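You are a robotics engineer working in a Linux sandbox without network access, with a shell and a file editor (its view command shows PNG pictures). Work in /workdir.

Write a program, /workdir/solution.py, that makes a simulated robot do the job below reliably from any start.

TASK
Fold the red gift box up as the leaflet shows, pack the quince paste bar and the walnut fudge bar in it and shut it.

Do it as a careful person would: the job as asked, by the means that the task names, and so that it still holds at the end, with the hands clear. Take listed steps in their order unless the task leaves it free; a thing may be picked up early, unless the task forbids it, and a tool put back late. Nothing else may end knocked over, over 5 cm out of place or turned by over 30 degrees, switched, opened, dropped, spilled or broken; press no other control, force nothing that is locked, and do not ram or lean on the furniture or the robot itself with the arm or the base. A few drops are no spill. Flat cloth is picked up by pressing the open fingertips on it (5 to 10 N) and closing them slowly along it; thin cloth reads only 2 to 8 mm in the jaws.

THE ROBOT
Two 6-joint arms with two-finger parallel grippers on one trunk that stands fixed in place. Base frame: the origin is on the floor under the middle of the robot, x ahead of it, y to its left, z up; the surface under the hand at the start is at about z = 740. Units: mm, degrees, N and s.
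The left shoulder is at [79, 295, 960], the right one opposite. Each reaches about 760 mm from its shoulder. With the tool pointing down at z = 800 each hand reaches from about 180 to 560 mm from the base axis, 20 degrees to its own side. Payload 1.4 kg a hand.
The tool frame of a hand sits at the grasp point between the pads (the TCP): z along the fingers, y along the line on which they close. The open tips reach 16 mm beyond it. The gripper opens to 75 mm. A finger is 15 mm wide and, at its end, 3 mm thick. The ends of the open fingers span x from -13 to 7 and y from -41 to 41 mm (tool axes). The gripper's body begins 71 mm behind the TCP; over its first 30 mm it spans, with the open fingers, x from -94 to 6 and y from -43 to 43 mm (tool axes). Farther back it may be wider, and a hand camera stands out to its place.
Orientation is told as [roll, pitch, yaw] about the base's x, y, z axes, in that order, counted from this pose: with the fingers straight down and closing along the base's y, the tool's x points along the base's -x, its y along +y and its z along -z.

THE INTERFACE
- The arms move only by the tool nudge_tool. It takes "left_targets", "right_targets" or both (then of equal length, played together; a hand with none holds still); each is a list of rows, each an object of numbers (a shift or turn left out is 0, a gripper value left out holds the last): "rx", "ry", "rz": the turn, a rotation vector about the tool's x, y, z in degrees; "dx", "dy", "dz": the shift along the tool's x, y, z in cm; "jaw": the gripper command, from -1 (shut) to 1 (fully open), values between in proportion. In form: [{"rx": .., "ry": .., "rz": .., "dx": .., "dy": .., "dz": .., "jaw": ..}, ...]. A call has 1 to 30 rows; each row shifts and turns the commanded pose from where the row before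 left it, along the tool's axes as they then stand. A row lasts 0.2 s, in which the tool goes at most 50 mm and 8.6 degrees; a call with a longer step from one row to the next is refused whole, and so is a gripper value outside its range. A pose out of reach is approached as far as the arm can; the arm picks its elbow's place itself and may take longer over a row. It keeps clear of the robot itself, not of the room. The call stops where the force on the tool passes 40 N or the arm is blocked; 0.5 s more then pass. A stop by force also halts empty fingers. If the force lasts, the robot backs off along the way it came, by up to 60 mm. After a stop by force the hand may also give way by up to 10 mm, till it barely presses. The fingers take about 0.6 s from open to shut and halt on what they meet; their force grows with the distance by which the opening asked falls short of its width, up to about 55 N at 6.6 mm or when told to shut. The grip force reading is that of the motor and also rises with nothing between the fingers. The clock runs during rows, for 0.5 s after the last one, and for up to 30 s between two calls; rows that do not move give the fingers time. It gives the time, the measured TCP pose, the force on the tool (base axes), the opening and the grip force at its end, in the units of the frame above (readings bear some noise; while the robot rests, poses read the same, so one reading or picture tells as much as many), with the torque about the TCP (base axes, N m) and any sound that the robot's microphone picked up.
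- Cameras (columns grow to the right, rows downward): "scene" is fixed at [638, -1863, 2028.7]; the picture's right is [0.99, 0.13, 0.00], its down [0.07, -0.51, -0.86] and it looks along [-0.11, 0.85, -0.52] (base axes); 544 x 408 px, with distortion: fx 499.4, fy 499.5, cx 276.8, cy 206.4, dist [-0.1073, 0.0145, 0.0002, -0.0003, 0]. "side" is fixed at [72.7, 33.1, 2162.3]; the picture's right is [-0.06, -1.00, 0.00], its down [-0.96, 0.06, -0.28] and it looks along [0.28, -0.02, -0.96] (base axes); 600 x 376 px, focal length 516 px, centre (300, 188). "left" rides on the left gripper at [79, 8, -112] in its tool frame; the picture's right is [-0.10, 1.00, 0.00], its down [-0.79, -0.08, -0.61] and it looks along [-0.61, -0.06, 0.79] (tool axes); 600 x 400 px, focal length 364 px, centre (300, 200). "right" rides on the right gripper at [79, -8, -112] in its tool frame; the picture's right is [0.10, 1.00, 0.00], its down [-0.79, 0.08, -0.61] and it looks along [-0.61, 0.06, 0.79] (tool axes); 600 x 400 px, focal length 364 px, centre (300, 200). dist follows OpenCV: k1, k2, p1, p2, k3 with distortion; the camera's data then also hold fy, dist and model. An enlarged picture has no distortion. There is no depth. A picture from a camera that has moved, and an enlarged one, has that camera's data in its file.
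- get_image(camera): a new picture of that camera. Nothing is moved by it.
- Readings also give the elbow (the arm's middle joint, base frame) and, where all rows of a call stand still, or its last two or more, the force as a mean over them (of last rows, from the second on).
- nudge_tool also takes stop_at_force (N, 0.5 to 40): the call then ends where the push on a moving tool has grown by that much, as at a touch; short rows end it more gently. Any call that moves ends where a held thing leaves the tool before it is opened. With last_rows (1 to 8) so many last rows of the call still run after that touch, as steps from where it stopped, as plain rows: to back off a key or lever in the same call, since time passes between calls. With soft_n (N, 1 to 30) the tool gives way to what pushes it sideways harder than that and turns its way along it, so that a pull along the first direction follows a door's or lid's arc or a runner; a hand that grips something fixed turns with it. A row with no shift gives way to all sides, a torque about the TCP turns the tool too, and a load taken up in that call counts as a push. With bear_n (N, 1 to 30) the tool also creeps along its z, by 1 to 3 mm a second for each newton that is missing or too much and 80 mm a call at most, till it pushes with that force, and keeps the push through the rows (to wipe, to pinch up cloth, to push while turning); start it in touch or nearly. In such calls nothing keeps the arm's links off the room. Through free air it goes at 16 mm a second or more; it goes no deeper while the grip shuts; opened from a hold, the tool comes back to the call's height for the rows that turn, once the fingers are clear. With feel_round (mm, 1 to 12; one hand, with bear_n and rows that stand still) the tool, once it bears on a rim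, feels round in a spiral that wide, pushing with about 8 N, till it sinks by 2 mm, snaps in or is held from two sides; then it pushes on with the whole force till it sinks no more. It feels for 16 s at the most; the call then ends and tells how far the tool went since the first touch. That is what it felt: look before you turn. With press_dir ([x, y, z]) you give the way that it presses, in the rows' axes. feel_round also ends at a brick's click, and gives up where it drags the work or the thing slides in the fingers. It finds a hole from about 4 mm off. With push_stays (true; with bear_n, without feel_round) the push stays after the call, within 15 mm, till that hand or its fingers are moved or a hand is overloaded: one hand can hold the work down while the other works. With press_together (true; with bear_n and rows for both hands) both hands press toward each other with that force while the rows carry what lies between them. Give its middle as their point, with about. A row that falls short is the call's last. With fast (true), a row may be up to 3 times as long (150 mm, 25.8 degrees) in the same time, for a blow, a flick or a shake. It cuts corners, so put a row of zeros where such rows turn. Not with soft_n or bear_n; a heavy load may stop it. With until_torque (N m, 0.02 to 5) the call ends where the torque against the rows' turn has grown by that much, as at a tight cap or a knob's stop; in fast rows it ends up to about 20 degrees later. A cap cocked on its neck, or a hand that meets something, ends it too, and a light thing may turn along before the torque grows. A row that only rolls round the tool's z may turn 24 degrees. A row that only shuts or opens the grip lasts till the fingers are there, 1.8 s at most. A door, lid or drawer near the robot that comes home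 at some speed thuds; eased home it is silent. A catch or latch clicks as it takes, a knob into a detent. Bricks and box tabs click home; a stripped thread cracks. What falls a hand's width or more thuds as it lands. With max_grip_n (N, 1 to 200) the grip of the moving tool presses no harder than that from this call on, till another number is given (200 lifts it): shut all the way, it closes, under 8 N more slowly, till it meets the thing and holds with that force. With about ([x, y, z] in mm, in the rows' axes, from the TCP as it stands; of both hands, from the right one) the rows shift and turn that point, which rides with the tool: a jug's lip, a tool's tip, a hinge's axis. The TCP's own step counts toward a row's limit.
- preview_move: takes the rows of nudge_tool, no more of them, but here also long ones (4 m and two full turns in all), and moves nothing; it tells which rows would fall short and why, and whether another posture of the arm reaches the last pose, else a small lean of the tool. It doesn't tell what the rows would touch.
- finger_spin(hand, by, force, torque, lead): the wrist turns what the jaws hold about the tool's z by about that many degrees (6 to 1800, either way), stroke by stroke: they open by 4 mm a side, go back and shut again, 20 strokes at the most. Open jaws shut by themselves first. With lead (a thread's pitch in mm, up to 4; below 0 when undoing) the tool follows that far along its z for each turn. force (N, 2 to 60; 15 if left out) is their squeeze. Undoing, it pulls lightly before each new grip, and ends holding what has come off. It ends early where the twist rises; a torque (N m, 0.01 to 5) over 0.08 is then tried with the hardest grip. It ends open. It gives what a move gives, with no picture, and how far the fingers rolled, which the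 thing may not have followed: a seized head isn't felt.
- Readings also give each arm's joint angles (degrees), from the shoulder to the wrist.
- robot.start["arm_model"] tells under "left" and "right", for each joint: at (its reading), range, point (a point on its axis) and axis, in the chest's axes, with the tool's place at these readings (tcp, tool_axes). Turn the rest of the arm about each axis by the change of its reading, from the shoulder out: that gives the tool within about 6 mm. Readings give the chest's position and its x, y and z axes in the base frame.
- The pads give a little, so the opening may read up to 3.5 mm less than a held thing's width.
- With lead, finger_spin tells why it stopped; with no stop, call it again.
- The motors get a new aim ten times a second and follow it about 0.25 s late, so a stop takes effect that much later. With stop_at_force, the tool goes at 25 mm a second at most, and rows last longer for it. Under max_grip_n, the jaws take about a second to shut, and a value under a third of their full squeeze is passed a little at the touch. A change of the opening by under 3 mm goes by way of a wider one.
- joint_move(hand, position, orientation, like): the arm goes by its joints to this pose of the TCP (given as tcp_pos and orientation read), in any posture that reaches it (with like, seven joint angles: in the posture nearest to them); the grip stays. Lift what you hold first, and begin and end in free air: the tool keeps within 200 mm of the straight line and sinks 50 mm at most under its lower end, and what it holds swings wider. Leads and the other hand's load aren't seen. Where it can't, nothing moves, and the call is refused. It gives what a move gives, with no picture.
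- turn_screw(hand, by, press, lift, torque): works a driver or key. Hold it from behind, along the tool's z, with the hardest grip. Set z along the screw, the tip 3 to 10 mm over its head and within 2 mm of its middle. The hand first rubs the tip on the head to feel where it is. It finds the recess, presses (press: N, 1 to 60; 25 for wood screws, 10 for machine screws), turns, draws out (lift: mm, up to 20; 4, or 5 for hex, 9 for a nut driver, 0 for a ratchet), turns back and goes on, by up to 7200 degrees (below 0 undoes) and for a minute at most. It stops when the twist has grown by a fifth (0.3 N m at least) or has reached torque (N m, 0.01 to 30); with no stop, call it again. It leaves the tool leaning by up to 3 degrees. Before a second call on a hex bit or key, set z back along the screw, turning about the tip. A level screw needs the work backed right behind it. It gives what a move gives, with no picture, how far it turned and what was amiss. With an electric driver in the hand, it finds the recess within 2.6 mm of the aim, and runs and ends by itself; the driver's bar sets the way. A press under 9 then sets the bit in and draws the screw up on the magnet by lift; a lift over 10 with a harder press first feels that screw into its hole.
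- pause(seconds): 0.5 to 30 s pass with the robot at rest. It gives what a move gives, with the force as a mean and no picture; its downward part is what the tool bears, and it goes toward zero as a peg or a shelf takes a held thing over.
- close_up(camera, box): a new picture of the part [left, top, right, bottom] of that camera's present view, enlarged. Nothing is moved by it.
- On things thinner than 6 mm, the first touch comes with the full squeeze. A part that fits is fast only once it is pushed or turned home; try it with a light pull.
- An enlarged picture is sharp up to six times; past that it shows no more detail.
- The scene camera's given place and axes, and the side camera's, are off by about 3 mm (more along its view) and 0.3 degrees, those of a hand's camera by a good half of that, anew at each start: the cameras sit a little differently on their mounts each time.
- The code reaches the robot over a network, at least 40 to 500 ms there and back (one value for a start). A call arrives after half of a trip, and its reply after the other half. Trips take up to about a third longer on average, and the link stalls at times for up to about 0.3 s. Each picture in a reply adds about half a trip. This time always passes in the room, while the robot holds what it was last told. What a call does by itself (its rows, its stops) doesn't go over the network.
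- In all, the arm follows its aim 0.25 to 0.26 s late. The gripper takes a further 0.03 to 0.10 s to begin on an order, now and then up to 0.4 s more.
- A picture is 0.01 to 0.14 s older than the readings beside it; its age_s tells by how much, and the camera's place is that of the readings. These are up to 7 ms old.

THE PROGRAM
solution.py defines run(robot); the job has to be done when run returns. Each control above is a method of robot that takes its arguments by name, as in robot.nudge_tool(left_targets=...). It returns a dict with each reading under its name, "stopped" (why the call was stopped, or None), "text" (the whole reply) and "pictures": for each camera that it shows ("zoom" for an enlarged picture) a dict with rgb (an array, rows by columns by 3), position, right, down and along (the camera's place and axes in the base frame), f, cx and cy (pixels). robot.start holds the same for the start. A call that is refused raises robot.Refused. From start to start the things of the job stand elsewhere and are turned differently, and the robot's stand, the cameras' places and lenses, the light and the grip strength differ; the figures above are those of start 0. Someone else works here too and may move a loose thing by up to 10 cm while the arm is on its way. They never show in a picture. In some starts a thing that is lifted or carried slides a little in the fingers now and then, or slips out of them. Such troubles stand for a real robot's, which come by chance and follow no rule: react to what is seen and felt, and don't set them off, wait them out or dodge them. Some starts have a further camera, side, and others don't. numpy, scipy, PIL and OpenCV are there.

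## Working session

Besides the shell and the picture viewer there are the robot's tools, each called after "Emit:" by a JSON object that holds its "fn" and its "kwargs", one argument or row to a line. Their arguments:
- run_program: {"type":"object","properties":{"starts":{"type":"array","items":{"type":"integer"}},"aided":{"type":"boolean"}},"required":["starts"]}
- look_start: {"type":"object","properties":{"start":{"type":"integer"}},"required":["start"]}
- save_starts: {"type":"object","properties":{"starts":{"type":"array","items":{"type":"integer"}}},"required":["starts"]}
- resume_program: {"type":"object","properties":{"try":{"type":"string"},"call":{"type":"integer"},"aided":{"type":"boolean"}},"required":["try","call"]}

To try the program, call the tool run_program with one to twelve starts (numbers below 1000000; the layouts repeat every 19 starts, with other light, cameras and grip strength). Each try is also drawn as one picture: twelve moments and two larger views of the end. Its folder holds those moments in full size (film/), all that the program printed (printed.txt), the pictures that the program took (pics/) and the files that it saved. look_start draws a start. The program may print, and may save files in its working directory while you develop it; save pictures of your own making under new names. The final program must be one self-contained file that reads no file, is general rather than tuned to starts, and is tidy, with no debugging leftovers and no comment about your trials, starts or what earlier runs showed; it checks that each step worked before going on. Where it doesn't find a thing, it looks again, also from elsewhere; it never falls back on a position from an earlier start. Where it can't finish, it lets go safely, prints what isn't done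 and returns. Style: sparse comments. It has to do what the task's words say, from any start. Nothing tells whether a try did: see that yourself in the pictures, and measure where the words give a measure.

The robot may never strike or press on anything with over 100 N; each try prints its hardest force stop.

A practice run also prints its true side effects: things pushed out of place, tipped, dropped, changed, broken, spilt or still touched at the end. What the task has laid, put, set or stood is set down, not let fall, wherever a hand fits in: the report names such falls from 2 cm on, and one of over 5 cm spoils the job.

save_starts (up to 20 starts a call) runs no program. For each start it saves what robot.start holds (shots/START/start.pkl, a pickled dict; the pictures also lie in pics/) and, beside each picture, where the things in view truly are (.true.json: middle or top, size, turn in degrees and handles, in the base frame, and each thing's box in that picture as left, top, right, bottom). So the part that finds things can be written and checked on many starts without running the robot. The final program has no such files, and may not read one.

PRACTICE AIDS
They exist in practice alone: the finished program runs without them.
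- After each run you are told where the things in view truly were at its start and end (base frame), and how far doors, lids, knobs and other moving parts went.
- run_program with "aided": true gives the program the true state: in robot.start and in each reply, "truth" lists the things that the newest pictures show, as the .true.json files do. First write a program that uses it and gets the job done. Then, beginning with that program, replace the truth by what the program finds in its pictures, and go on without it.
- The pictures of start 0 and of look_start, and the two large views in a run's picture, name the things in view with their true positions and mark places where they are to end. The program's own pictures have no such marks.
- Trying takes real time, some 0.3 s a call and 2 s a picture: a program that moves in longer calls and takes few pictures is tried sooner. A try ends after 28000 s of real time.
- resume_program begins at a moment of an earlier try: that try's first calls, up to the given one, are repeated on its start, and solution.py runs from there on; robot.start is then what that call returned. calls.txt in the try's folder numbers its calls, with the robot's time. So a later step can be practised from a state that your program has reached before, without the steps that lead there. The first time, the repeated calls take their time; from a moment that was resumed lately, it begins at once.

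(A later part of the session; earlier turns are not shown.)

```bash
cd /workdir; cat dev/arm.py dev/plan.py
```

```text
PLAY = np.radians([0.2, 0.0, 0.0, 0.12, 0.18, 0.18])
LAG = vec(0.1, 0.1, 0.1, 0.6, 0.6, 0.6)
STIFF = vec(80, 80, 80, 40, 10, 10) * 1000
TIP = vec(0, 0, 16)
UP = vec(0, 0, 1)
MIDDLE = vec(400, 0, TABLE)
HAND = np.array([(x, y, -82, 12) for x in (-83, -44, -5) for y in (-32, 0, 32)]
                + [(-44.5, 0, z, 31) for z in (-105, -135, -170)]
                + [(79, 0, -112, 20), (40, 0, -118, 9), (5, 0, -124, 9)], float)


FINGER = np.array([(x, y, z) for z, back, thick in ((16.5, -7, 3), (-25, -40, 18), (-52, -90, 32), (-75, -94, 32))
                   for x in (7, back) for y in (0, thick)], float)
BODY = np.array(list(product((-94, 12), (-60, 60), (-64, -110))), float)
BALL = np.array([unit(d) for d in product((-1, 0, 1), repeat=3) if any(d)])


class Failed(Exception):
    pass


class Step:
    """A pose of a hand, told by a working point on it (`tip`, tool axes), and the force to exert there."""

    def __init__(self, at, R, push=(0, 0, 0), jaw=None, tip=TIP, speed=None):
        self.at, self.R, self.push, self.jaw, self.tip, self.speed = at, R, vec(*push), jaw, vec(*tip), speed
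        self.p = at - R @ self.tip

    def but(self, shift=(0, 0, 0), **changes):
        same = dict(at=self.at + shift, R=self.R, push=self.push, jaw=self.jaw, tip=self.tip, speed=self.speed)
        return Step(**{**same, **changes})


def hand(camera, pitch=0.0, roll=0.0):
    """Fingers down with the camera at that azimuth; the body then leans to the tool's y (roll) and x (pitch)."""
    return turn((0, 0, 1), camera - 180) @ DOWN @ turn((1, 0, 0), roll) @ turn((0, 1, 0), -pitch)


class Frame:
    """Axes that lie in the box's plane. They may be mirrored, so that one routine serves both sides."""

    def __init__(self, box, first=(1, 0), second=(0, 1), origin=(0, 0)):
        self.R, self.t = box.R @ np.c_[(*first, 0), (*second, 0), UP], box.at(*origin)
        self.flip = vec(1, round(np.linalg.det(self.R)), 1)

    def moved(self, origin, axis=(0, 0, 1), angle=0.0):
        new = copy(self)
        new.R, new.t = self.R @ turn(axis, angle), self.at(*origin)
        return new

    def at(self, *xyz):
        return self.R @ vec(*xyz) + self.t

    def local(self, p):
        return (p - self.t) @ self.R

    def __call__(self, at, R, push=(0, 0, 0), jaw=None, tip=TIP, speed=None):
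        return Step(self.at(*at), self.R @ R * self.flip, self.R @ vec(*push), jaw, self.flip * tip, speed)

    def under(self, x, radius, angle, R, inward=0.0, normal=0.0, **more):
        """A step on the outside of a panel that is raised by `angle` about the first axis."""
        c, s = np.cos(np.radians(angle)), np.sin(np.radians(angle))
        out, n = vec(0, -c, s), vec(0, s, c)
        return self(vec(x, 0, CARD / 2) + radius * out - CARD / 2 * n, R, normal * n - inward * out, **more)


class Arm:
    """One arm: its calibration, and the command that leads it through the joints' friction."""

    def __init__(self, name, start):
        self.name, self.sign = name, 1 if name == 'left' else -1
        self.chain = Chain(start['arm_model'][name], vec(*start['chest position']))
        self.cal = np.zeros(18)
        self.band = np.radians([0.25, 1.15, 1.1, 1.2, 0.9, 0.8])
        self.jaw = 1.0
        self.read(start)
        self.restart()
        self.rest_at(self.q)
        view, (p, R) = View(start['pictures'][name]), self.sent
        self.mount = R.T @ (view.p - p), R.T @ view.R

    def restart(self):
        """After a stop the commanded pose is known only roughly."""
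        self.sent, self.adrift = self.chain.fk(self.q)[:2], True

    def rest_at(self, q):
        self.aim, self.want, self.side, self.trim = q, q, np.zeros(6), np.zeros(6)
        self.push, self.tip = np.zeros(3), TIP

    def read(self, reply):
        n = self.name
        q = np.radians(np.array(reply[n + '_joint angles'])[REAL])
        self.q = self.chain.ik(vec(*reply[n + '_tcp_pos']), from_rpy(reply[n + '_orientation']), q, False)[0]
        self.force = vec(*reply[n + '_wrist_force'])
        self.width = reply[n + '_width']

    def true(self, q, side=0.0, cal=None):
        cal = self.cal if cal is None else cal
        p, R = self.chain.fk(q + np.radians(cal[:6]) - PLAY * side)[:2]
        E = expm(np.radians(cal[9:12]))
        return E @ (p - MIDDLE) + MIDDLE + cal[6:9], E @ R

    def pose(self):
        return self.true(self.q, self.side)

    def point(self):
        p, R = self.pose()
        return p + R @ self.tip

    def step(self):
        """Where the arm is meant to be now."""
        p, R = self.true(self.aim)
        return Step(p + R @ self.tip, R, self.push, self.jaw, self.tip)

    def jacobian(self):
        _, R, J, _ = self.chain.fk(self.aim)
        return np.vstack([J[:3] + np.cross(J[3:].T, R @ self.tip).T, J[3:]])

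    def camera(self, q, side=0.0, cal=None):
        cal = self.cal if cal is None else cal
        p, R = self.true(q, side, cal)
        return p + R @ (self.mount[0] + cal[12:15]), R @ self.mount[1] @ expm(np.radians(cal[15:]))

    def parked(self):
        return Step(vec(330, 320 * self.sign, 980), hand(180, 25))

    def peer(self, at, distance, azimuth, pitch):
        """The pose from which the camera sees `at` between the open fingers."""
        R = hand(azimuth, pitch)
        ray = R @ self.mount[1] @ unit((0, -0.16, 1))
        return Step(at - distance * ray - R @ self.mount[0], R, jaw=1, tip=(0, 0, 0))

    def eye_on(self, at, distance):
        """The same with a straight wrist, from the side of the shoulder."""
        x, y, _ = self.chain.points[0] - at
        return self.peer(at, distance, np.degrees(np.arctan2(y, x)), np.clip((self.distance(at) - 400) / 9, -8, 30))

    def joints(self, p, R, near):
        E, off = expm(np.radians(self.cal[9:12])), np.radians(self.cal[:6])
        q = self.chain.ik(E.T @ (p - MIDDLE - self.cal[6:9]) + MIDDLE, E.T @ R, near + off, False)
        return q[0] - off, q[1]

    def solve(self, p, R):
        """Joints for a true pose, elbow up, whatever the present posture."""
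        q = self.joints(p, R, np.radians([25, 30, 95, 45, 90, 0]))[0]
        q[5] = (q[5] + np.pi) % (2 * np.pi) - np.pi
        return self.joints(p, R, q)

    def distance(self, p):
        return np.linalg.norm((p - self.chain.points[0])[:2])

    def easy(self, p):
        """The orientation with a straight wrist at p, leaning outward only as far as the reach demands."""
        x, y, _ = self.chain.points[0] - p
        return hand(np.degrees(np.arctan2(y, x)), np.clip((self.distance(p) - 450) * 0.27, 0, 35))

    def balls(self, q):
        """Spheres (x, y, z, radius) round the hand without its fingertips, its camera and the forearm."""
        p, R = self.true(q)
        points = self.chain.fk(q)[3]
        points = points + (p + R @ vec(-44.5, 0, -131) - points[5])
        out = [np.c_[p + HAND[:, :3] @ R.T, HAND[:, 3]], np.r_[points[4], 42], np.r_[points[3], 42]]
        out += [np.r_[points[3] + (points[2] - points[3]) * s, 40] for s in (0.2, 0.4, 0.6, 0.8, 1)]
        return np.vstack(out)

    def solids(self):
        """The hand and the forearm as they stand now, in convex parts."""
        p, R = self.pose()
        parts = [(FINGER + (0, self.width / 2, 0)) * (1, s, 1) for s in (1, -1)] + [BODY]
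        return [p + part @ R.T for part in parts] + [ball[:3] + (ball[3] + 5) * BALL for ball in self.balls(self.q)]

    def room(self, q):
        return np.degrees(np.minimum(q - self.chain.lo, self.chain.hi - q).min())

    def fits(self, q, margin=0):
        """Whether these joints keep within their limits, the elbow bent and the arm off the table and the robot's platform."""
        x, _, z, radius = self.balls(q).T
        to_trunk = np.hypot(np.maximum(x - 180, 0), np.maximum(np.abs(z - 865) - 40, 0))
        return self.room(q) >= 0 and q[2] > 0.45 and (z - radius).min() >= TABLE and (to_trunk - radius).min() >= margin

    def reach(self, step, near=None):
        """Joints for a step. Where they don't fit, the hand leans a little to or from the shoulder."""
        axis = np.cross(step.at - self.chain.points[0], UP)
        for lean in sorted(range(-8, 15, 2), key=abs):
            R = turn(axis, lean) @ step.R
            p = step.at - R @ step.tip
            q, miss = self.solve(p, R) if near is None else self.joints(p, R, near)
            if miss < 1 and self.fits(q):
                if lean: lean_note(self, step, lean)
                return q
        raise Failed('the %s hand cannot reach %s' % (self.name, step.at.round()) + dbg(self, q, miss))

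    def level_way(self, goal):
        """Steps along the straight line in the joints' space, but all at the goal's height."""
        end = self.reach(goal)
        poses = [self.true(self.aim + (end - self.aim) * s) for s in np.linspace(0, 1, 6)[1:]]
        return [Step(vec(*(p + R @ goal.tip)[:2], goal.at[2]), R, tip=goal.tip) for p, R in poses]

    def comfort(self, steps):
        """The least room, in degrees, that the joints keep to their limits at these steps."""
        return min(self.room(q) - 10 * miss - 90 * (not self.fits(q)) for step in steps for q, miss in [self.solve(step.p, step.R)])

    def command(self, q):
        """The next command, which takes the joints to q and bends their springs for the wanted push."""
        lead, self.aim = LAG * (q - self.aim), q
        want = q + self.trim
        self.side, self.want = np.clip(self.side + (want - self.want) / np.radians(0.25), -1, 1), want
        bend = self.jacobian()[:3].T @ self.push / STIFF
        qc = np.clip(want + bend + (self.band + PLAY) * self.side + lead, self.chain.lo + 0.01, self.chain.hi - 0.01)
        return *self.chain.fk(qc)[:2], self.jaw

    def row(self, p, R, jaw):
        p0, R0 = self.sent
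        d, w = R0.T @ (p - p0), logm(R0.T @ R)
        k = min(1, 48 / max(np.linalg.norm(d), 1e-9), 0.147 / max(np.linalg.norm(w), 1e-9))
        self.sent = p0 + R0 @ d * k, R0 @ expm(w * k)
        values = np.r_[d * k / 10, np.degrees(w * k), jaw]
        return dict(zip(('dx', 'dy', 'dz', 'rx', 'ry', 'rz', 'jaw'), map(float, values)))


class Rig:
    def __init__(self, robot):
        self.robot = robot
        self.left, self.right = Arm('left', robot.start), Arm('right', robot.start)
        self.arms = self.left, self.right
        self.last, self.heard = robot.start, ''

    def take(self, reply):
        self.last = reply
        for arm in self.arms:
            arm.read(reply)
        return reply

    def order(self, control, **arguments):
        try:
            return self.take(control(**arguments))
        except self.robot.Refused as why:
            self.stand()
            raise Failed(str(why))

    def anchor(self, arm):
        """Gives the arm an absolute command on the spot, from which the rows then count."""
        p, R = arm.chain.fk(arm.aim)[:2]
        with suppress(self.robot.Refused):
            self.take(self.robot.joint_move(hand=arm.name, position=p.tolist(), orientation=to_rpy(R).tolist(),
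                                            like=np.insert(np.degrees(arm.aim), 2, 0).tolist()))
            arm.sent, arm.adrift = (p, R), False
            arm.rest_at(arm.aim)

    def play(self, commands, **options):
        """Sends the commands. Card that gives way in the jaws stops a call, which is then taken up again."""
        while count := min(30, len(next(iter(commands.values())))):
            rows = {arm.name + '_targets': [arm.row(*c) for c in track[:count]] for arm, track in commands.items()}
            reply = self.order(self.robot.nudge_tool, **rows, **options)
            self.heard += ' '.join(re.findall('heard:.*', reply['text']))
            why = reply['stopped'] or ''
            if 'left the tool' in why:
                done = int(re.search(r'row (\d+)', why)[1])
                left = len(next(iter(commands.values()))) - done
                commands = {arm: (commands[arm][done - 1:] if arm in commands else [(*arm.sent, arm.jaw)] * (left + 1))
                            for arm in self.arms}
                commands = {arm: track[:1] + track for arm, track in commands.items()}
                for arm in self.arms:
                    arm.restart()
            elif why or 'out of reach' in reply['text']:
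                self.stand()
                raise Failed(why or re.search('.*out of reach.*', reply['text'])[0])
            else:
                commands = {arm: track[count:] for arm, track in commands.items()}

    def stand(self):
        for arm in self.arms:
            arm.restart()
            arm.rest_at(arm.q)

    def move(self, paths, speed=120.0, rest=1, trimmed=False, **options):
        """Leads each arm through its list of steps; the lists are played together."""
        now, tracks = {arm: (arm.step(), arm.aim) for arm in paths}, {arm: [] for arm in paths}
        for goals in zip(*paths.values()):
            n, legs = 1, []
            for arm, goal in zip(paths, goals):
                here, pace = now[arm][0], goal.speed or speed
                start, twist = here.p + here.R @ goal.tip, logm(here.R.T @ goal.R)
                goal = goal.but(jaw=here.jaw) if goal.jaw is None else goal
                legs.append((arm, here, goal, start, twist))
                n = max(n, np.linalg.norm(goal.at - start) / (0.2 * pace), np.linalg.norm(goal.push - here.push) / 5,
                        np.degrees(np.linalg.norm(twist)) / min(6.5, 0.15 * pace), 1.5 * abs(goal.jaw - here.jaw))
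            n = int(np.ceil(n - 0.05))
            for arm, here, goal, start, twist in legs:
                q = now[arm][1]
                for s in np.arange(1, n + 1) / n:
                    q = arm.reach(Step(start + (goal.at - start) * s, here.R @ expm(twist * s), tip=goal.tip), q)
                    jaw = here.jaw + (goal.jaw - here.jaw) * (s - 1 / n)
                    tracks[arm].append((q, here.push + (goal.push - here.push) * s, jaw, goal.tip))
                now[arm] = goal, q
        rows = {arm: [] for arm in paths}
        for arm, track in tracks.items():
            last, q = now[arm]
            for q, arm.push, arm.jaw, arm.tip in track + [(q, last.push, last.jaw, last.tip)] * rest:
                arm.trim = arm.trim * (1 if trimmed else 0.7)
                rows[arm].append(arm.command(q))
        self.play(rows, **options)

    def settle(self, arms, within=1.0, tries=2, loose=None, gain=0.9):
        """Trims the commands until the working points are where they are meant to be, except along `loose`."""
        for _ in range(tries):
            rows = {}
            for arm in arms:
                goal = arm.step()
                e, w = goal.at - arm.point(), logm(goal.R @ arm.pose()[1].T)
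                if loose is not None:
                    e = e - loose * (e @ loose)
                if np.linalg.norm(e) > within or np.linalg.norm(w) > 0.025 * within:
                    arm.trim = arm.trim + gain * np.linalg.solve(arm.jacobian(), np.r_[e, w])
                    rows[arm] = [arm.command(arm.aim) for _ in range(2)]
            if not rows:
                break
            self.play(rows)

    def swing(self, goals, speed=250.0, rest=1):
        """Takes the arms through free air to these steps, straight in the joints' space."""
        ends = {arm: arm.reach(goal) for arm, goal in goals.items()}
        n = 1
        for arm, q in ends.items():
            if arm.adrift:
                self.anchor(arm)
            poses = [arm.true(arm.aim + (q - arm.aim) * s) for s in np.linspace(0, 1, 11)]
            for a, b in zip(poses, poses[1:]):
                n = max(n, 10 * np.linalg.norm(b[0] - a[0]) / (0.18 * speed), 10 * np.degrees(np.linalg.norm(logm(a[1].T @ b[1]))) / 7.5)
            arm.push, arm.trim, arm.tip = np.zeros(3), np.zeros(6), goals[arm].tip
            if goals[arm].jaw is not None:
                arm.jaw = goals[arm].jaw
        steps = np.linspace(0, 1, int(np.ceil(n)) + 1)[1:].tolist() + [1] * rest
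        self.play({arm: [arm.command(q0 + (q - q0) * s) for q0 in [arm.aim] for s in steps] for arm, q in ends.items()})

    def pause(self, seconds):
        self.order(self.robot.pause, seconds=seconds)

    def solids(self):
        return self.left.solids() + self.right.solids()

    def overview(self):
        return View(self.robot.get_image(camera='scene')['pictures']['scene'])

    def look(self, arm):
        view = View(self.robot.get_image(camera=arm.name)['pictures'][arm.name])
        R = view.R @ arm.mount[1].T
        view.arm, view.side = arm, arm.side.copy()
        view.q = arm.chain.ik(view.p - R @ arm.mount[0], R, arm.q, False)[0]
        view.p, view.R = arm.camera(view.q, view.side)
        view.cover(self.solids())
        return view


CAL_SPREAD = vec(3, 3, 3, 4, 3, 3, 12, 12, 12, 1, 1, 1, 1.7, 1.7, 1.7, 0.2, 0.2, 0.2)


def sight(view, box):
    """The camera's pose in the flat blank's frame, from the blank's outline; None if it isn't seen well."""
    fit = Fit([view], climb(lambda box: view.agreement(box, None, False), box, 16, 3, 0.5)[0])
    fit.refine(dict(x=40, y=40, yaw=10), (25, 5), (40, 30, 20, 12, 8, 5, 3, 3))
    if fit.close >= 110 and fit.share > 0.7:
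        return fit.box.local(view.p + fit.shifts[0, :3]), fit.box.R.T @ expm(np.radians(fit.shifts[0, 3:])) @ view.R


def calibrate(sights, box, spread=(30, 30, 3)):
    """Fits both arms' errors and the blank's place to the sights. Returns the blank and each sight's miss."""
    arms = list(dict.fromkeys(view.arm for view, _ in sights))

    def unpack(x):
        return (box.but(**{n: box[n] + d * s for n, d, s in zip(('x', 'y', 'yaw'), x, spread)}),
                dict(zip(arms, x[3:].reshape(-1, 18) * CAL_SPREAD)))

    def errors(x):
        model, cals = unpack(x)
        out = []
        for view, (p, R) in sights:
            p1, R1 = view.arm.camera(view.q, view.side, cals[view.arm])
            p2, R2 = model.at(*p), model.R @ R
            out.append(np.r_[p1 - p2 + (R1 - R2)[:, 2] * 160, np.degrees(logm(R1 @ R2.T)) * 4])
        return np.r_[np.ravel(out), 0.7 * x]

    fit = least_squares(errors, np.zeros(3 + 18 * len(arms)))
    box, cals = unpack(fit.x)
    for arm in arms:
        arm.cal = cals[arm]
    return box, np.linalg.norm(fit.fun[:6 * len(sights)].reshape(-1, 6), axis=1)


SURVEY = [(65, 90, 35, 380), (15, 75, -70, 290), (50, 112, 70, 290), (55, 66, -60, 290), (15, 103, 0, 270), (52, 66, 45, 290)]


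def survey_step(arm, at, wrist, distance):
    """A pose with the given wrist angles that has `at` near the middle of the picture, well off the table and the trunk."""
    def miss(q):
        p, R = arm.camera(np.r_[q, np.radians(wrist)])
        return p + R[:, 2] * distance - at - (ahead, 0, 0)
    for ahead, distance in sorted(product(range(0, 161, 40), range(distance, 450, 15)), key=sum):
        q = np.r_[least_squares(miss, np.radians([25, 20, 100])).x, np.radians(wrist)]
        p, R = arm.true(q)
        if p[2] > TABLE + 85 and p[0] > 215 and arm.camera(q)[0][0] > 110 and arm.fits(q, 25):
            return Step(p, R, jaw=1, tip=(0, 0, 0))
    raise Failed('no pose to look from')


# Nooks of the blank's outline in pairs; a fingertip in each cages the blank.
NOOKS = [((145, -65), (-145, 65)), ((145, -65), (-113, 127)), ((145, -65), (-87, 226)), ((113, 127), (-113, 127))]
OUTLINE = RIM[RIM_CUT][::3]


def wrapped(angle):
    return (angle + 180) % 360 - 180


def apart(a, b):
    return (np.linalg.norm(a[:, None, :3] - b[None, :, :3], axis=2) - a[:, None, 3] - b[None, :, 3]).min()


def slid(box, goal, s):
    return box.but(x=box['x'] + (goal['x'] - box['x']) * s, y=box['y'] + (goal['y'] - box['y']) * s,
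                   yaw=box['yaw'] + wrapped(goal['yaw'] - box['yaw']) * s)


def remaining(box, goal):
    return np.linalg.norm(box.t - goal.t) + 3 * abs(wrapped(box['yaw'] - goal['yaw']))


def plan_slide(arms, box, goal, near, far):
    """The nooks for the two arms, and the place nearest to the goal that they can bring the blank to."""
    pairs = [[(s * u, v) for u, v in pair[::k]] for pair in NOOKS for s in (1, -1) for k in (1, -1)]
    turn_by = wrapped(goal['yaw'] - box['yaw'])
    ends = [Box(goal['x'] + dx, goal['y'] + dy, box['yaw'] + turn_by * s)
            for s in (1, 0.85, 0.7, 0.55, 0.4, 0.2, 0) for dx in (0, -30, 30) for dy in (0, -40, 40, -80, 80)]
    for end in sorted(ends, key=lambda end: remaining(end, goal)):
        way = [slid(box, end, s) for s in np.linspace(0, 1, 7)]
        if max((OUTLINE @ b.R[0]).max() + b['x'] for b in way) > far:
            continue
        options = []
        for pair in pairs:
            spots = np.array([[b.at(*nook) for nook in pair] for b in way])
            reach = max(arm.distance(p) for row in spots for arm, p in zip(arms, row))
            if spots[..., 0].min() > max(near, 265) and reach < 565 and (spots[:, 0, 1] - spots[:, 1, 1]).min() > 60:
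                options.append((max(reach, 470) - 0.2 * np.linalg.norm(spots[0, 0] - spots[0, 1]), pair, spots))
        for _, pair, spots in sorted(options, key=lambda option: option[0]):
            if all(apart(*(arm.balls(arm.solve(step.p, step.R)[0]) for arm, p in zip(arms, row)
                           for step in [Step(p, arm.easy(p))])) > 20 for row in spots[::2]):
                return pair, end
    return None, None
```

```bash
cd /workdir; cat dev/job.py
```

```text
PAD = vec(7, -37.5, 16.5)
TOE = vec(7, 3, 16.5)
END = vec(7, 0, 16.5)
GRIP_HEIGHT = 7
BARS = 'quince paste bar', 'walnut fudge bar'
LID = ['back', 'lid', 'tuck']


def opening(width):
    return width / 37.5 - 1


def cos_sin(angle):
    return np.cos(np.radians(angle)), np.sin(np.radians(angle))


def pitch_of(step):
    return np.degrees(np.arcsin(-step.R[2, 0]))


def backed(grip):
    return grip.but(grip.R @ vec(10, 0, -80))


def letter(side):
    return 'R' if side > 0 else 'L'


class Job:
    def __init__(self, robot):
        self.rig = Rig(robot)
        self.arms = self.rig.arms
        self.box, self.bars, self.views, self.pinned = None, {}, [], 0
        self.overbend, self.clicks, self.presses = dict(back=0, front=0), {1: 0, -1: 0}, 0

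    def stages(self):
        """What has to be done, how to tell that it is, the action, and the creases that this may change."""
        def folded(name, angle):
            return lambda: self.box[name] > angle

        def stands(name, angle):
            return lambda: self.box[name] > max(81, angle - self.overbend[name] / 2)

        def sides(stage, order):
            return [stage(side, 'right' if side > 0 else 'left', letter(side)) for side in order]

        def ears(side, word, n):
            return ('fold the %s ears in' % word, lambda: not self.open_ears(side), partial(self.fold_ears, side),
                    ['front', 'back', 'fear' + n, 'bear' + n])

        def outer(side, word, n):
            return 'raise the %s outer wall' % word, folded('outer' + n, 25), partial(self.raise_side, side), ['front', 'back', 'outer' + n]

        def inner(side, word, n):
            return ('lock the %s inner wall' % word, lambda: self.box['outer' + n] > 80 and self.clicks[side] >= 2,
                    partial(self.lock_side, side), ['front', 'back', 'outer' + n, 'inner' + n])

        def wing(side, word, n):
            return 'bend the %s wing' % word, folded('wing' + n, 84), partial(self.fold_wing, side), LID + ['wing' + n]
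        return [
            *(('clear the %s away' % name, partial(self.is_clear, name), partial(self.clear_away, name), []) for name in BARS),
            ('lay the blank ready', lambda: remaining(self.box, self.first_place) < 45 and self.box['x'] > 388, self.place_blank, []),
            ('raise the back wall', stands('back', 85), self.raise_back, ['back', 'front', 'lid', 'bearL', 'bearR']),
            ('raise the front wall', stands('front', 83), self.raise_front, ['back', 'front', 'lid', 'fearL', 'fearR']),
            ('turn the box', lambda: remaining(self.box, self.second_place) < 35, self.turn_box, ['back', 'front', 'lid']),
            *sides(ears, (1, -1)), *sides(outer, [-1]), *sides(inner, [-1]), *sides(outer, [1]), *sides(inner, [1]),
            ('let go of the base', lambda: not self.pinned, self.unpin, LID),
            *(('pack the ' + name, partial(self.is_packed, level), partial(self.pack, name, level), LID) for level, name in enumerate(BARS)),
            *sides(wing, (-1, 1)),
            ('bend the tuck', folded('tuck', 45), self.bend_tuck, LID),
            ('shut the lid', lambda: self.slope() > max(85, 91 - 2 * self.presses), self.shut, LID)]

    def work(self):
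        stages = self.stages()
        try:
            self.prepare()
            while stages:
                self.achieve(*stages[0])
                del stages[0]
            print('The box is folded, packed and shut.')
        except Failed as why:
            self.retreat()
            print('Stopped: %s. Not done: %s.' % (why, '; '.join(stage[0] for stage in stages)))

    def achieve(self, task, done, act, creases):
        """Repeats an action and looks at its result until that result is right."""
        for _ in range(10):
            if done():
                return
            try:
                act()
            except Failed as why:
                print('Starting over:', why)
                self.retreat()
            self.see(creases)
        if not done():
            raise Failed('could not ' + task)

    def retreat(self):
        """Lets go and draws both hands back and up."""
        self.pinned = 0
        for arm in self.arms:
            here = arm.step().but(push=(0, 0, 0), jaw=min(1, opening(arm.width + 16)) if arm.width > 1.5 else -1)
            out = here.but(-70 * here.R[:, 2] * (here.at[2] < TABLE + 240))
            for step in here, out, out.but(max(0, TABLE + 240 - out.at[2]) * UP):
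                with suppress(Failed):
                    self.rig.move({arm: [step]}, 100, max_grip_n=200)

    # Looking

    def prepare(self):
        self.rig.swing({arm: Step(vec(330, 300 * arm.sign, 914), DOWN) for arm in self.arms})
        self.find_blank([View(picture) for picture in self.rig.robot.start['pictures'].values()])
        self.survey()
        self.find_bars()
        self.set_places()

    def sweep(self):
        """Yields the hands' pictures from one place after another along the table."""
        for y, x in product((330, 170), (410, 330, 480, 295, 370)):
            with suppress(Failed):
                self.rig.swing({arm: Step(vec(x, y * arm.sign, 1005), hand(180, (x - 330) / 9), jaw=1) for arm in self.arms}, rest=2)
                yield [self.rig.look(arm) for arm in self.arms]

    def find_blank(self, views):
        for views in chain([views], (views + [self.rig.overview()] for views in self.sweep())):
            self.box, score = search_blank(views)
            if score > 0.38:
                return
        raise Failed('the blank is not to be seen')

    def survey(self):
        """Calibrates both arms on pictures of the flat blank, which also gives its place."""
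        for _ in range(3):
            sights = []
            for arm in self.arms:
                for *wrist, distance in SURVEY:
                    with suppress(Failed):
                        self.rig.swing({arm: survey_step(arm, self.box.at(0, 20), wrist, distance)}, rest=3)
                        view = self.rig.look(arm)
                        if pose := sight(view, self.box):
                            sights.append((view, pose))
                self.rig.swing({arm: arm.parked()})
            if all(sum(view.arm is arm for view, _ in sights) >= 4 for arm in self.arms):
                self.box, misses = calibrate(sights, self.box)
                if misses.max() < 5:
                    return
            self.find_blank(next(self.sweep(), []) + [self.rig.overview()])
        raise Failed('the blank cannot be measured')

    def find_bars(self):
        found = []
        for views in self.sweep():
            for bar in (bar for view in views for bar in search_bars(view, view.p, 400)):
                if all(np.linalg.norm(bar.t - other.t) > 110 for other in found):
                    found.append(bar)
            if len(found) >= 2:
                self.bars = dict(zip(BARS, sorted(found[:2], key=lambda bar: -bar['shade'])))
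                return
        raise Failed('the bars are not to be seen')

    def see_bar(self, arm, name):
        """Looks for a bar where it was; if it is gone, searches the table. Returns how far it has moved."""
        before, others = self.bars[name], [bar for other, bar in self.bars.items() if other != name]
        for views, span in chain([([self.rig.look(arm)], 110)], ((views, 600) for views in self.search_views(arm, before))):
            for bar in (bar for view in views for bar in search_bars(view, before.t, span)):
                boxed = self.box['front'] > 60 and (np.abs(self.box.local(bar.t)[:2]) < (100, 65)).all()
                if not boxed and all(np.linalg.norm(bar.t - other.t) > 45 for other in others):
                    self.bars[name] = bar.but(yaw=before['yaw'] + wrapped(2 * (bar['yaw'] - before['yaw'])) / 2)
                    return remaining(self.bars[name], before) + 100 * (span > 110)
        raise Failed('the %s is not to be seen' % name)

    def search_views(self, arm, bar):
        with suppress(Failed):
            self.rig.move({arm: [arm.step().but(60 * UP)]})
            self.rig.swing({arm: arm.eye_on(bar.t, 360)}, rest=2)
            yield [self.rig.look(arm)]
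        yield from self.sweep()

    def eyes(self, azimuth):
        """Takes the free hands to where they see the box, and takes their pictures."""
        if self.pinned:
            arm = self.side_frame(self.pinned)[1]
            goals = {arm: arm.peer(self.box.at(self.pinned * 50, 0, 45), 350, 112 * arm.sign, 15)}
        elif self.slope() > 70:
            # Only a low view shows a lid that is nearly shut.
            goals = {arm: arm.peer(self.box.at(0, 0, 70), 400, (azimuth - 20) * arm.sign, 44) for arm in self.arms}
        else:
            at = self.box.at(0, 20, 70) if self.box['back'] > 60 else self.box.at(0, 50)
            goals = {arm: arm.peer(np.clip(at, (400, -90, 0), (500, 90, 900)), 450, azimuth * arm.sign, 20) for arm in self.arms}
        self.rig.swing(goals, rest=2)
        return [self.rig.look(arm) for arm in goals]

    def see(self, creases):
        """Finds the box's place and folds anew; the named creases may have any angle."""
        for azimuth in 120, 120, 132, 110, 120:
            try:
                self.views = self.eyes(azimuth)
            except Failed:
                self.retreat()
                continue
            fit = follow_box(self.views, self.box, creases)
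            if fit.share < 0.55 and not self.pinned:
                fit = follow_box(self.views, hunt_box(self.views, self.box), list(dict.fromkeys(creases + ['front'] + LID)))
            self.seen(fit, creases)
            if fit.share >= 0.55 and remaining(fit.box, self.box) < (14 if self.pinned else 60):
                # One picture alone gives the place less well than it was known.
                self.box = slid(fit.box, self.box, 0.5 if self.pinned else 0)
                return
            if fit.share > 0.4 and not self.pinned:
                self.box = fit.box
            self.unpin()
        raise Failed('the box cannot be made out')

    def glance(self, *arms):
        """Makes sure, just before a touch, that the box still lies where it was seen."""
        fit = Fit([self.rig.look(arm) for arm in arms], self.box)
        box, score = climb(lambda box: fit.score(box, False), self.box, 24, 2, 0.5)
        self.glanced(fit, box, score)
        if remaining(box, self.box) > 22 and score - fit.score(self.box, False) > 8000:
            raise Failed('the box has moved')

    def expect(self, **folds):
        self.box = self.box.but(**folds)

    # Holding the card down

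    def hold(self, arm, step, force, glance=True):
        """Presses the closed fingers on the card."""
        self.rig.move({arm: [step.but(12 * UP, jaw=-1)]}, 100)
        if glance:
            self.glance(arm)
        self.rig.move({arm: [step.but(speed=35), step.but(-3 * UP, push=-force * UP)]}, 100)
        if arm.point()[2] > step.at[2] + 5:
            raise Failed('the fingers do not come down on the card')

    def unhold(self, arm, height):
        step = arm.step().but(push=(0, 0, 0))
        self.rig.move({arm: [step.but(4 * UP), step.but(-step.R[:, 2] * height, speed=160)]})

    # Making room

    def set_places(self):
        """The table is known only where the blank lay; the two working places keep within that."""
        reach = OUTLINE @ self.box.R[0] + self.box['x']
        self.near, self.far = reach.min() + 35, max(reach.max() + 15, 642)
        self.side = 1 if self.box.R[1, 1] > 0 else -1
        self.first_place = Box(np.clip(425, self.near + 60, self.far - 235), -30 * self.side, -90 + 80 * self.side)
        self.second_place = Box(max(430, self.near + 50), 0, -90)
        self.swept = self.sweep_area()

    def sweep_area(self):
        """Points of the table that the blank and the fingers will pass over."""
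        places = [self.box]
        while len(places) < 4 and remaining(places[-1], self.first_place) > 45:
            places.append(plan_slide(self.arms, places[-1], self.first_place, self.near, self.far)[1] or self.first_place)
        places.append(self.first_place)
        rim = [OUTLINE @ b.R.T + b.t for a, z in zip(places, places[1:]) for s in np.linspace(0, 1, 9) for b in [slid(a, z, s)]]
        turning = [b.at(u, v) for s in np.linspace(0, 1, 9) for b in [slid(self.first_place, self.second_place, s)]
                   for u in range(-225, 226, 25) for v in (-55, 55)]
        hands = [self.first_place.at(u, v) for u in (-40, 0, 40) for v in range(-240, 341, 20)]
        hands += [self.second_place.at(u, v) for u in range(-320, 321, 20) for v in (-30, 0, 30)]
        return np.vstack(rim + [turning, hands])[:, :2]

    def room(self, bar):
        local = (self.swept - bar.t[:2]) @ bar.R[:2, :2]
        return np.linalg.norm(np.maximum(np.abs(local) - (45, 26), 0), axis=1).min()

    def is_clear(self, name):
        return self.room(self.bars[name]) > 22

    def clear_away(self, name):
        """Sets a bar down farther out on its own side."""
        arm, grip = self.pick(name)
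        spots = [Box(x, arm.sign * y, arm.sign * np.degrees(np.arctan2(y - 300, x - 60)))
                 for x in range(int(max(self.near + 50, 330)), 520, 30) for y in range(380, 481, 20)]
        spots = [spot for spot in spots if all(np.linalg.norm(spot.t - self.bars[n].t) > 130 for n in BARS if n != name)]
        spots.sort(key=lambda spot: 0.05 * np.linalg.norm(spot.t - self.bars[name].t) - min(self.room(spot), 50))
        with self.carrying(arm, name, grip):
            for spot in spots:
                put = grip.but(at=spot.at(0, 0, GRIP_HEIGHT), R=hand(spot['yaw'] + 180, pitch_of(grip)))
                if arm.comfort([put, put.but(60 * UP)]) > 4:
                    break
            self.carry(arm, name, [grip.but(32 * UP, speed=80)])
            self.carry(arm, name, arm.level_way(put.but(32 * UP)))
            self.set_down(arm, put)
        self.bars[name] = spot
        self.see_bar(arm, name)
        self.rig.swing({arm: arm.parked()})

    def place_blank(self):
        """Slides the blank along with a fingertip in each of two nooks."""
        box = self.box
        pair, end = plan_slide(self.arms, box, self.first_place, self.near, self.far)
        if pair is None:
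            raise Failed('the blank cannot be reached')
        nooks, relief = dict(zip(self.arms, pair)), dict.fromkeys(self.arms, 0.0)

        def peg(arm, box, gap, w, push=(0, 0, 0), squeeze=0.0, speed=None):
            inward = arm.sign * unit(vec(*pair[1], 0) - vec(*pair[0], 0))
            p = box.at(*(vec(*nooks[arm], w) - inward * gap))
            return Step(p, arm.easy(p), push + squeeze * box.R @ inward, jaw=-1, speed=speed)
        self.rig.swing({arm: peg(arm, box, 3, 70) for arm in nooks})
        self.rig.move({arm: [peg(arm, box, 3, 16)] for arm in nooks})
        self.glance(*nooks)
        self.rig.move({arm: [peg(arm, box, 3, -2, -3 * UP), peg(arm, box, -5, -2, -3 * UP, 4.5)] for arm in nooks}, 14)
        self.note('caged', *nooks)
        way = [slid(box, end, s) for s in np.linspace(0, 1, 3 + int(remaining(box, end) / 40))]
        for last, box in zip(way, way[1:]):
            drag = {arm: 4.5 * move / (np.linalg.norm(move) + 2) for arm, nook in nooks.items() for move in [box.at(*nook) - last.at(*nook)]}
            # On the way out, friction draws a lagging fingertip harder onto the table; it is relieved till it catches up.
            for _ in range(5):
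                self.rig.move({arm: [peg(arm, box, -5, -2, drag[arm] + (relief[arm] - 3) * UP, 2.5)] for arm in nooks}, 60)
                lags = {arm: arm.distance(arm.step().at) - arm.distance(arm.point()) for arm in nooks}
                self.note('slide %.1f %.1f' % tuple(relief.values()), *nooks)
                relief = {arm: np.clip(relief[arm] + (lags[arm] - 5) / 8, 0, 9) for arm in nooks}
                if max(lags.values()) < 12:
                    break
        self.rig.move({arm: [peg(arm, end, -5, -2, -3 * UP, 2.5), peg(arm, end, 0, 0, speed=20), peg(arm, end, 3, 10, speed=30),
                             peg(arm, end, 10, 80)] for arm in nooks}, 150)
        self.box = end

    # The front and the back wall

    def wall_frames(self):
        return (Frame(self.box, (self.side, 0), (0, s), (0, v)) for s, v in ((1, 0), (1, -54.1), (-1, 54.1)))

    def covered(self, arm):
        """Whether card lies over the tip of the finger that works."""
        view, (p, R) = self.rig.look(arm), arm.pose()
        spots = [arm.tip + (-x, 2 * np.sign(arm.tip[1]), -z) for x in (0, 3) for z in (5, 7, 9)]
        self.keep('covered', [view], spots)
        return np.median(view.sample(view.red, view.project(p + spots @ R.T))) > 0.4 or DRY

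    def catch_edge(self, arm, F, x, radius, pitch):
        """Gets a finger under the far edge of a row of flat panels.

        The first stroke drags the edge up by friction, which leaves a gap that the second one finds."""
        def at(inward, height, roll, push=(0, 0, 0), speed=None):
            return F((x, inward - radius, height), hand(180, pitch, -roll), push, 1, PAD, speed)

        def engage(roll):
            self.rig.move({arm: [at(-10, 14, roll), at(-10, -2, roll, (0, 0, -2), 25), at(2, -3, roll, (0, 5, -2), 20), at(3, -3, roll, (0, 7.5, -2))]},
                          80, rest=2)
            self.rig.move({arm: [at(3, -2, roll + 2, (0, 7.5, -0.5))]}, rest=0)
            self.note('engaged', arm)
        for _ in range(4):
            engage(10)
            self.rig.move({arm: [at(3, 9, 20, (0, 7.5, 0.5), 20), at(6, 28, 20, (0, 7.5, 0)), at(14, 48, 20, (0, 7, 0))]}, 50)
            self.note('scoop up', arm)
            self.rig.move({arm: [at(4, 28, 14, (0, 3, 0), 60), at(-10, 26, 12, speed=40)]}, 100)
            self.note('scoop', arm)
            engage(12)
            self.rig.move({arm: [at(3, 4, 26, (0, 7, 0.5)), at(3, 9, 36, (0, 7, 1.5)), at(6, 20, 46, (0, 4, 1), 50), at(26, 35, 54, speed=60)]}, 30)
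            self.note('under', arm)
            if self.covered(arm):
                return
            self.rig.move({arm: [at(-12, 30, 12)]}, 100)
        raise Failed('an edge of the blank could not be lifted')

    def push_wall(self, name, arm, holder, F, pitch, way, goal, least):
        """Bends a wall far over with the closed fingers and keeps it there till the crease has set."""
        def bend(radius, angle, roll, normal=0, inward=0):
            return F.under(-20, radius, angle, hand(180, pitch, -roll), inward, normal, jaw=-1, tip=TOE)

        def reached():
            _, y, z = F.local(arm.point())
            return np.degrees(np.arctan2(z - CARD / 2, -y)) - 3
        if self.box[name] > 60:
            self.overbend[name] += max(3, 1.3 * (86 - self.box[name]))
        self.rig.move({arm: [bend(*point) for point in way] + [bend(54, 100, 45, 6), bend(55, 120, 44, 6.5), bend(55, 138, 44, 7, 1)]}, 70)
        self.note('pushed %d' % reached(), arm)
        held, force = holder.step(), 7
        target = (goal + self.overbend[name] + np.clip(reached(), 132, 142) + 10) / 2
        while force < 24 and (reached() < target - 2 or force < least + self.overbend[name]):
            force += 2.5
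            self.rig.move({arm: [bend(55, 148, 44, force, force / 6)], holder: [held.but(push=-10 * UP)]}, 30)
            self.note('pushed %d' % reached(), arm)
        self.rig.move({arm: [arm.step().but(push=arm.push * (1 - 3 / force))]})
        self.rig.pause(5)
        self.note('held %d' % reached(), arm)
        self.rig.move({arm: [bend(55, 138, 44, 5, 1)], holder: [held]}, 40)
        self.rig.move({arm: [bend(54, 120, 44, 3), bend(54, 100, 45, 1), bend(54, 76, 45).but(speed=20), bend(120, 45, 40)]}, 60)

    def raise_back(self):
        lid_arm, front_arm = self.arms[::self.side]
        base, _, back = self.wall_frames()
        whole = Frame(self.box, (self.side, 0), (0, -1), (0, -54.1))
        on_front, on_base = (base((-30, v, CARD), hand(180, 5, roll), jaw=-1, tip=TOE) for v, roll in ((-72, -35), (-15, -54)))
        pitch = max((5, 15, 25), key=lambda p: lid_arm.comfort(
            [back.under(-30, r, a, hand(180, p, -roll)) for r, a, roll in ((240, 0, 8), (255, 35, 48), (213, 95, 15))]) - 0.3 * p)

        def curl(radius, angle, roll, inward=0, normal=0, jaw=1, pitch=pitch, F=back):
            return F.under(-30, radius, angle, hand(180, pitch, -roll), inward, normal, jaw=jaw, tip=(7, -18.75 * (jaw + 1), 16.5))
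        beside = curl(120, 13, 63, pitch=10, jaw=-1)
        if self.box['back'] > 30:
            self.rig.swing({front_arm: on_base.but(70 * UP), lid_arm: curl(270, 15, 52, jaw=-1)})
            self.hold(front_arm, on_base, 20)
            self.rig.move({lid_arm: [beside]}, 150)
        else:
            self.rig.swing({front_arm: on_front.but(70 * UP), lid_arm: back((-30, -240, 60), hand(180, pitch, -8), jaw=1, tip=PAD)})
            self.hold(front_arm, on_front, 20)
            self.note('hold', front_arm)
            self.catch_edge(lid_arm, back, -30, 229.4, pitch)
            # With the front wall held down, lifting all the rest breaks that wall's crease in.
            self.rig.move({lid_arm: [curl(207, 15, 54, 1), curl(318, 26, 52, 0, 1, F=whole), curl(316, 48, 48, 0, 1.5, F=whole)]}, 110, rest=15)
            self.note('whole', lid_arm)
            self.rig.move({lid_arm: [curl(316, 30, 52, F=whole), curl(210, 22, 52)]}, 150)
            self.rig.move({front_arm: [on_front.but(2 * UP), on_front.but(12 * UP, speed=15), on_front.but(35 * UP), on_base.but(35 * UP)]}, 100)
            self.expect(front=14)
            self.hold(front_arm, on_base, 20, glance=False)
            self.note('hold', front_arm)
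            self.rig.move({lid_arm: [curl(210, 35, 52, 0, 1), curl(212, 50, 48, 0, 1.5), curl(213, 65, 38, 0, 2), curl(213, 80, 25, 0, 2),
                                     curl(213, 100, 12, 0, 2)]}, rest=8)
            self.note('curl top', lid_arm)
            self.rig.move({lid_arm: [curl(213, 80, 25), curl(213, 65, 37), curl(213, 50, 45), curl(218, 36, 48), curl(260, 30, 48),
                                     curl(240, 15, 52, jaw=-1), beside]}, 150)
            self.expect(back=42)
            self.note('curl off', lid_arm)
        self.push_wall('back', lid_arm, front_arm, back, 10, [(54, 28, 65), (53, 50, 62, 1), (53, 75, 52, 4)], 150, 17)
        self.expect(back=87, lid=-4, bearL=-10, bearR=-10)
        self.unhold(front_arm, 110)
        self.note('back off', lid_arm)
        self.rig.move({lid_arm: [back((-70, -110, 230), hand(180, 20, -25))]}, 200)

    def raise_front(self):
        lid_arm, front_arm = self.arms[::self.side]
        base, front, _ = self.wall_frames()
        press, upright = (base((-35, 25, CARD), hand(180, 28, roll), jaw=-1, tip=END) for roll in (-12, 3))
        self.rig.swing({front_arm: front.under(-20, 130, 20, hand(180, 5, -45), jaw=-1, tip=TOE),
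                        lid_arm: base((-100, 10, 260), hand(180, 40, 0), jaw=-1)})
        above = press.but(base.R @ vec(-22, -18, 88))
        self.rig.move({lid_arm: [above]}, 200)
        self.hold(lid_arm, press, 18)
        self.rig.move({lid_arm: [lid_arm.step().but(R=upright.R)]})
        self.note('hold', lid_arm)
        self.rig.move({front_arm: [front.under(-20, radius, angle, hand(180, 5, -52), jaw=-1, tip=TOE, speed=speed)
                                   for radius, angle, speed in ((90, 8, 70), (76, 4.5, 30), (55, 6, 18), (52, 16, 18))]})
        self.note('wedged', front_arm)
        self.push_wall('front', front_arm, lid_arm, front, 5, [(52, 25, 50, 2), (52, 48, 48, 5), (53, 75, 47, 6)], 144, 9)
        self.expect(front=86, back=78, fearL=-10, fearR=-10)
        self.rig.move({lid_arm: [lid_arm.step().but(R=press.R)]})
        self.rig.move({lid_arm: [press.but(4 * UP), above.but(speed=160), press.but(-230 * press.R[:, 2], speed=160)]})
        self.note('front off', front_arm)

    def turn_box(self):
        """Takes the box by its front wall and sets it before the robot, the lid on the far side."""
        box, goal = self.box, self.second_place
        side = 1 if wrapped(box['yaw'] - goal['yaw']) > 0 else -1
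        arm, other = self.arms[::side]

        def grip(box, height=48, **more):
            return Frame(box, (side, 0))((-45, -57, height), hand(180, 15, 0), **more)
        self.rig.swing({arm: grip(box, 200, jaw=0.5).but(box.R @ vec(-40 * side, -15, 0)), other: other.parked()})
        self.rig.move({arm: [grip(box, 110), grip(box, speed=80), grip(box, jaw=-1)]}, 200, rest=3)
        self.note('gripped', arm)
        if not 1 < arm.width < 6:
            raise Failed('the front wall is not in the fingers')
        self.rig.move({arm: [grip(slid(box, goal, s), 50) for s in np.linspace(0, 1, 7)] + [grip(goal)]}, 100)
        self.box = slid(box, goal, 1)
        self.note('turned', arm)
        self.rig.move({arm: [grip(goal, jaw=0.3), grip(goal, 130)]}, 150)

    def bring_back(self):
        """Sets the box before the robot again if it has strayed or its front wall leans in."""
        if remaining(self.box, self.second_place) > 50 or self.box['front'] > 93:
            self.unpin()
            self.turn_box()
            self.see(['back', 'front', 'lid'])
```

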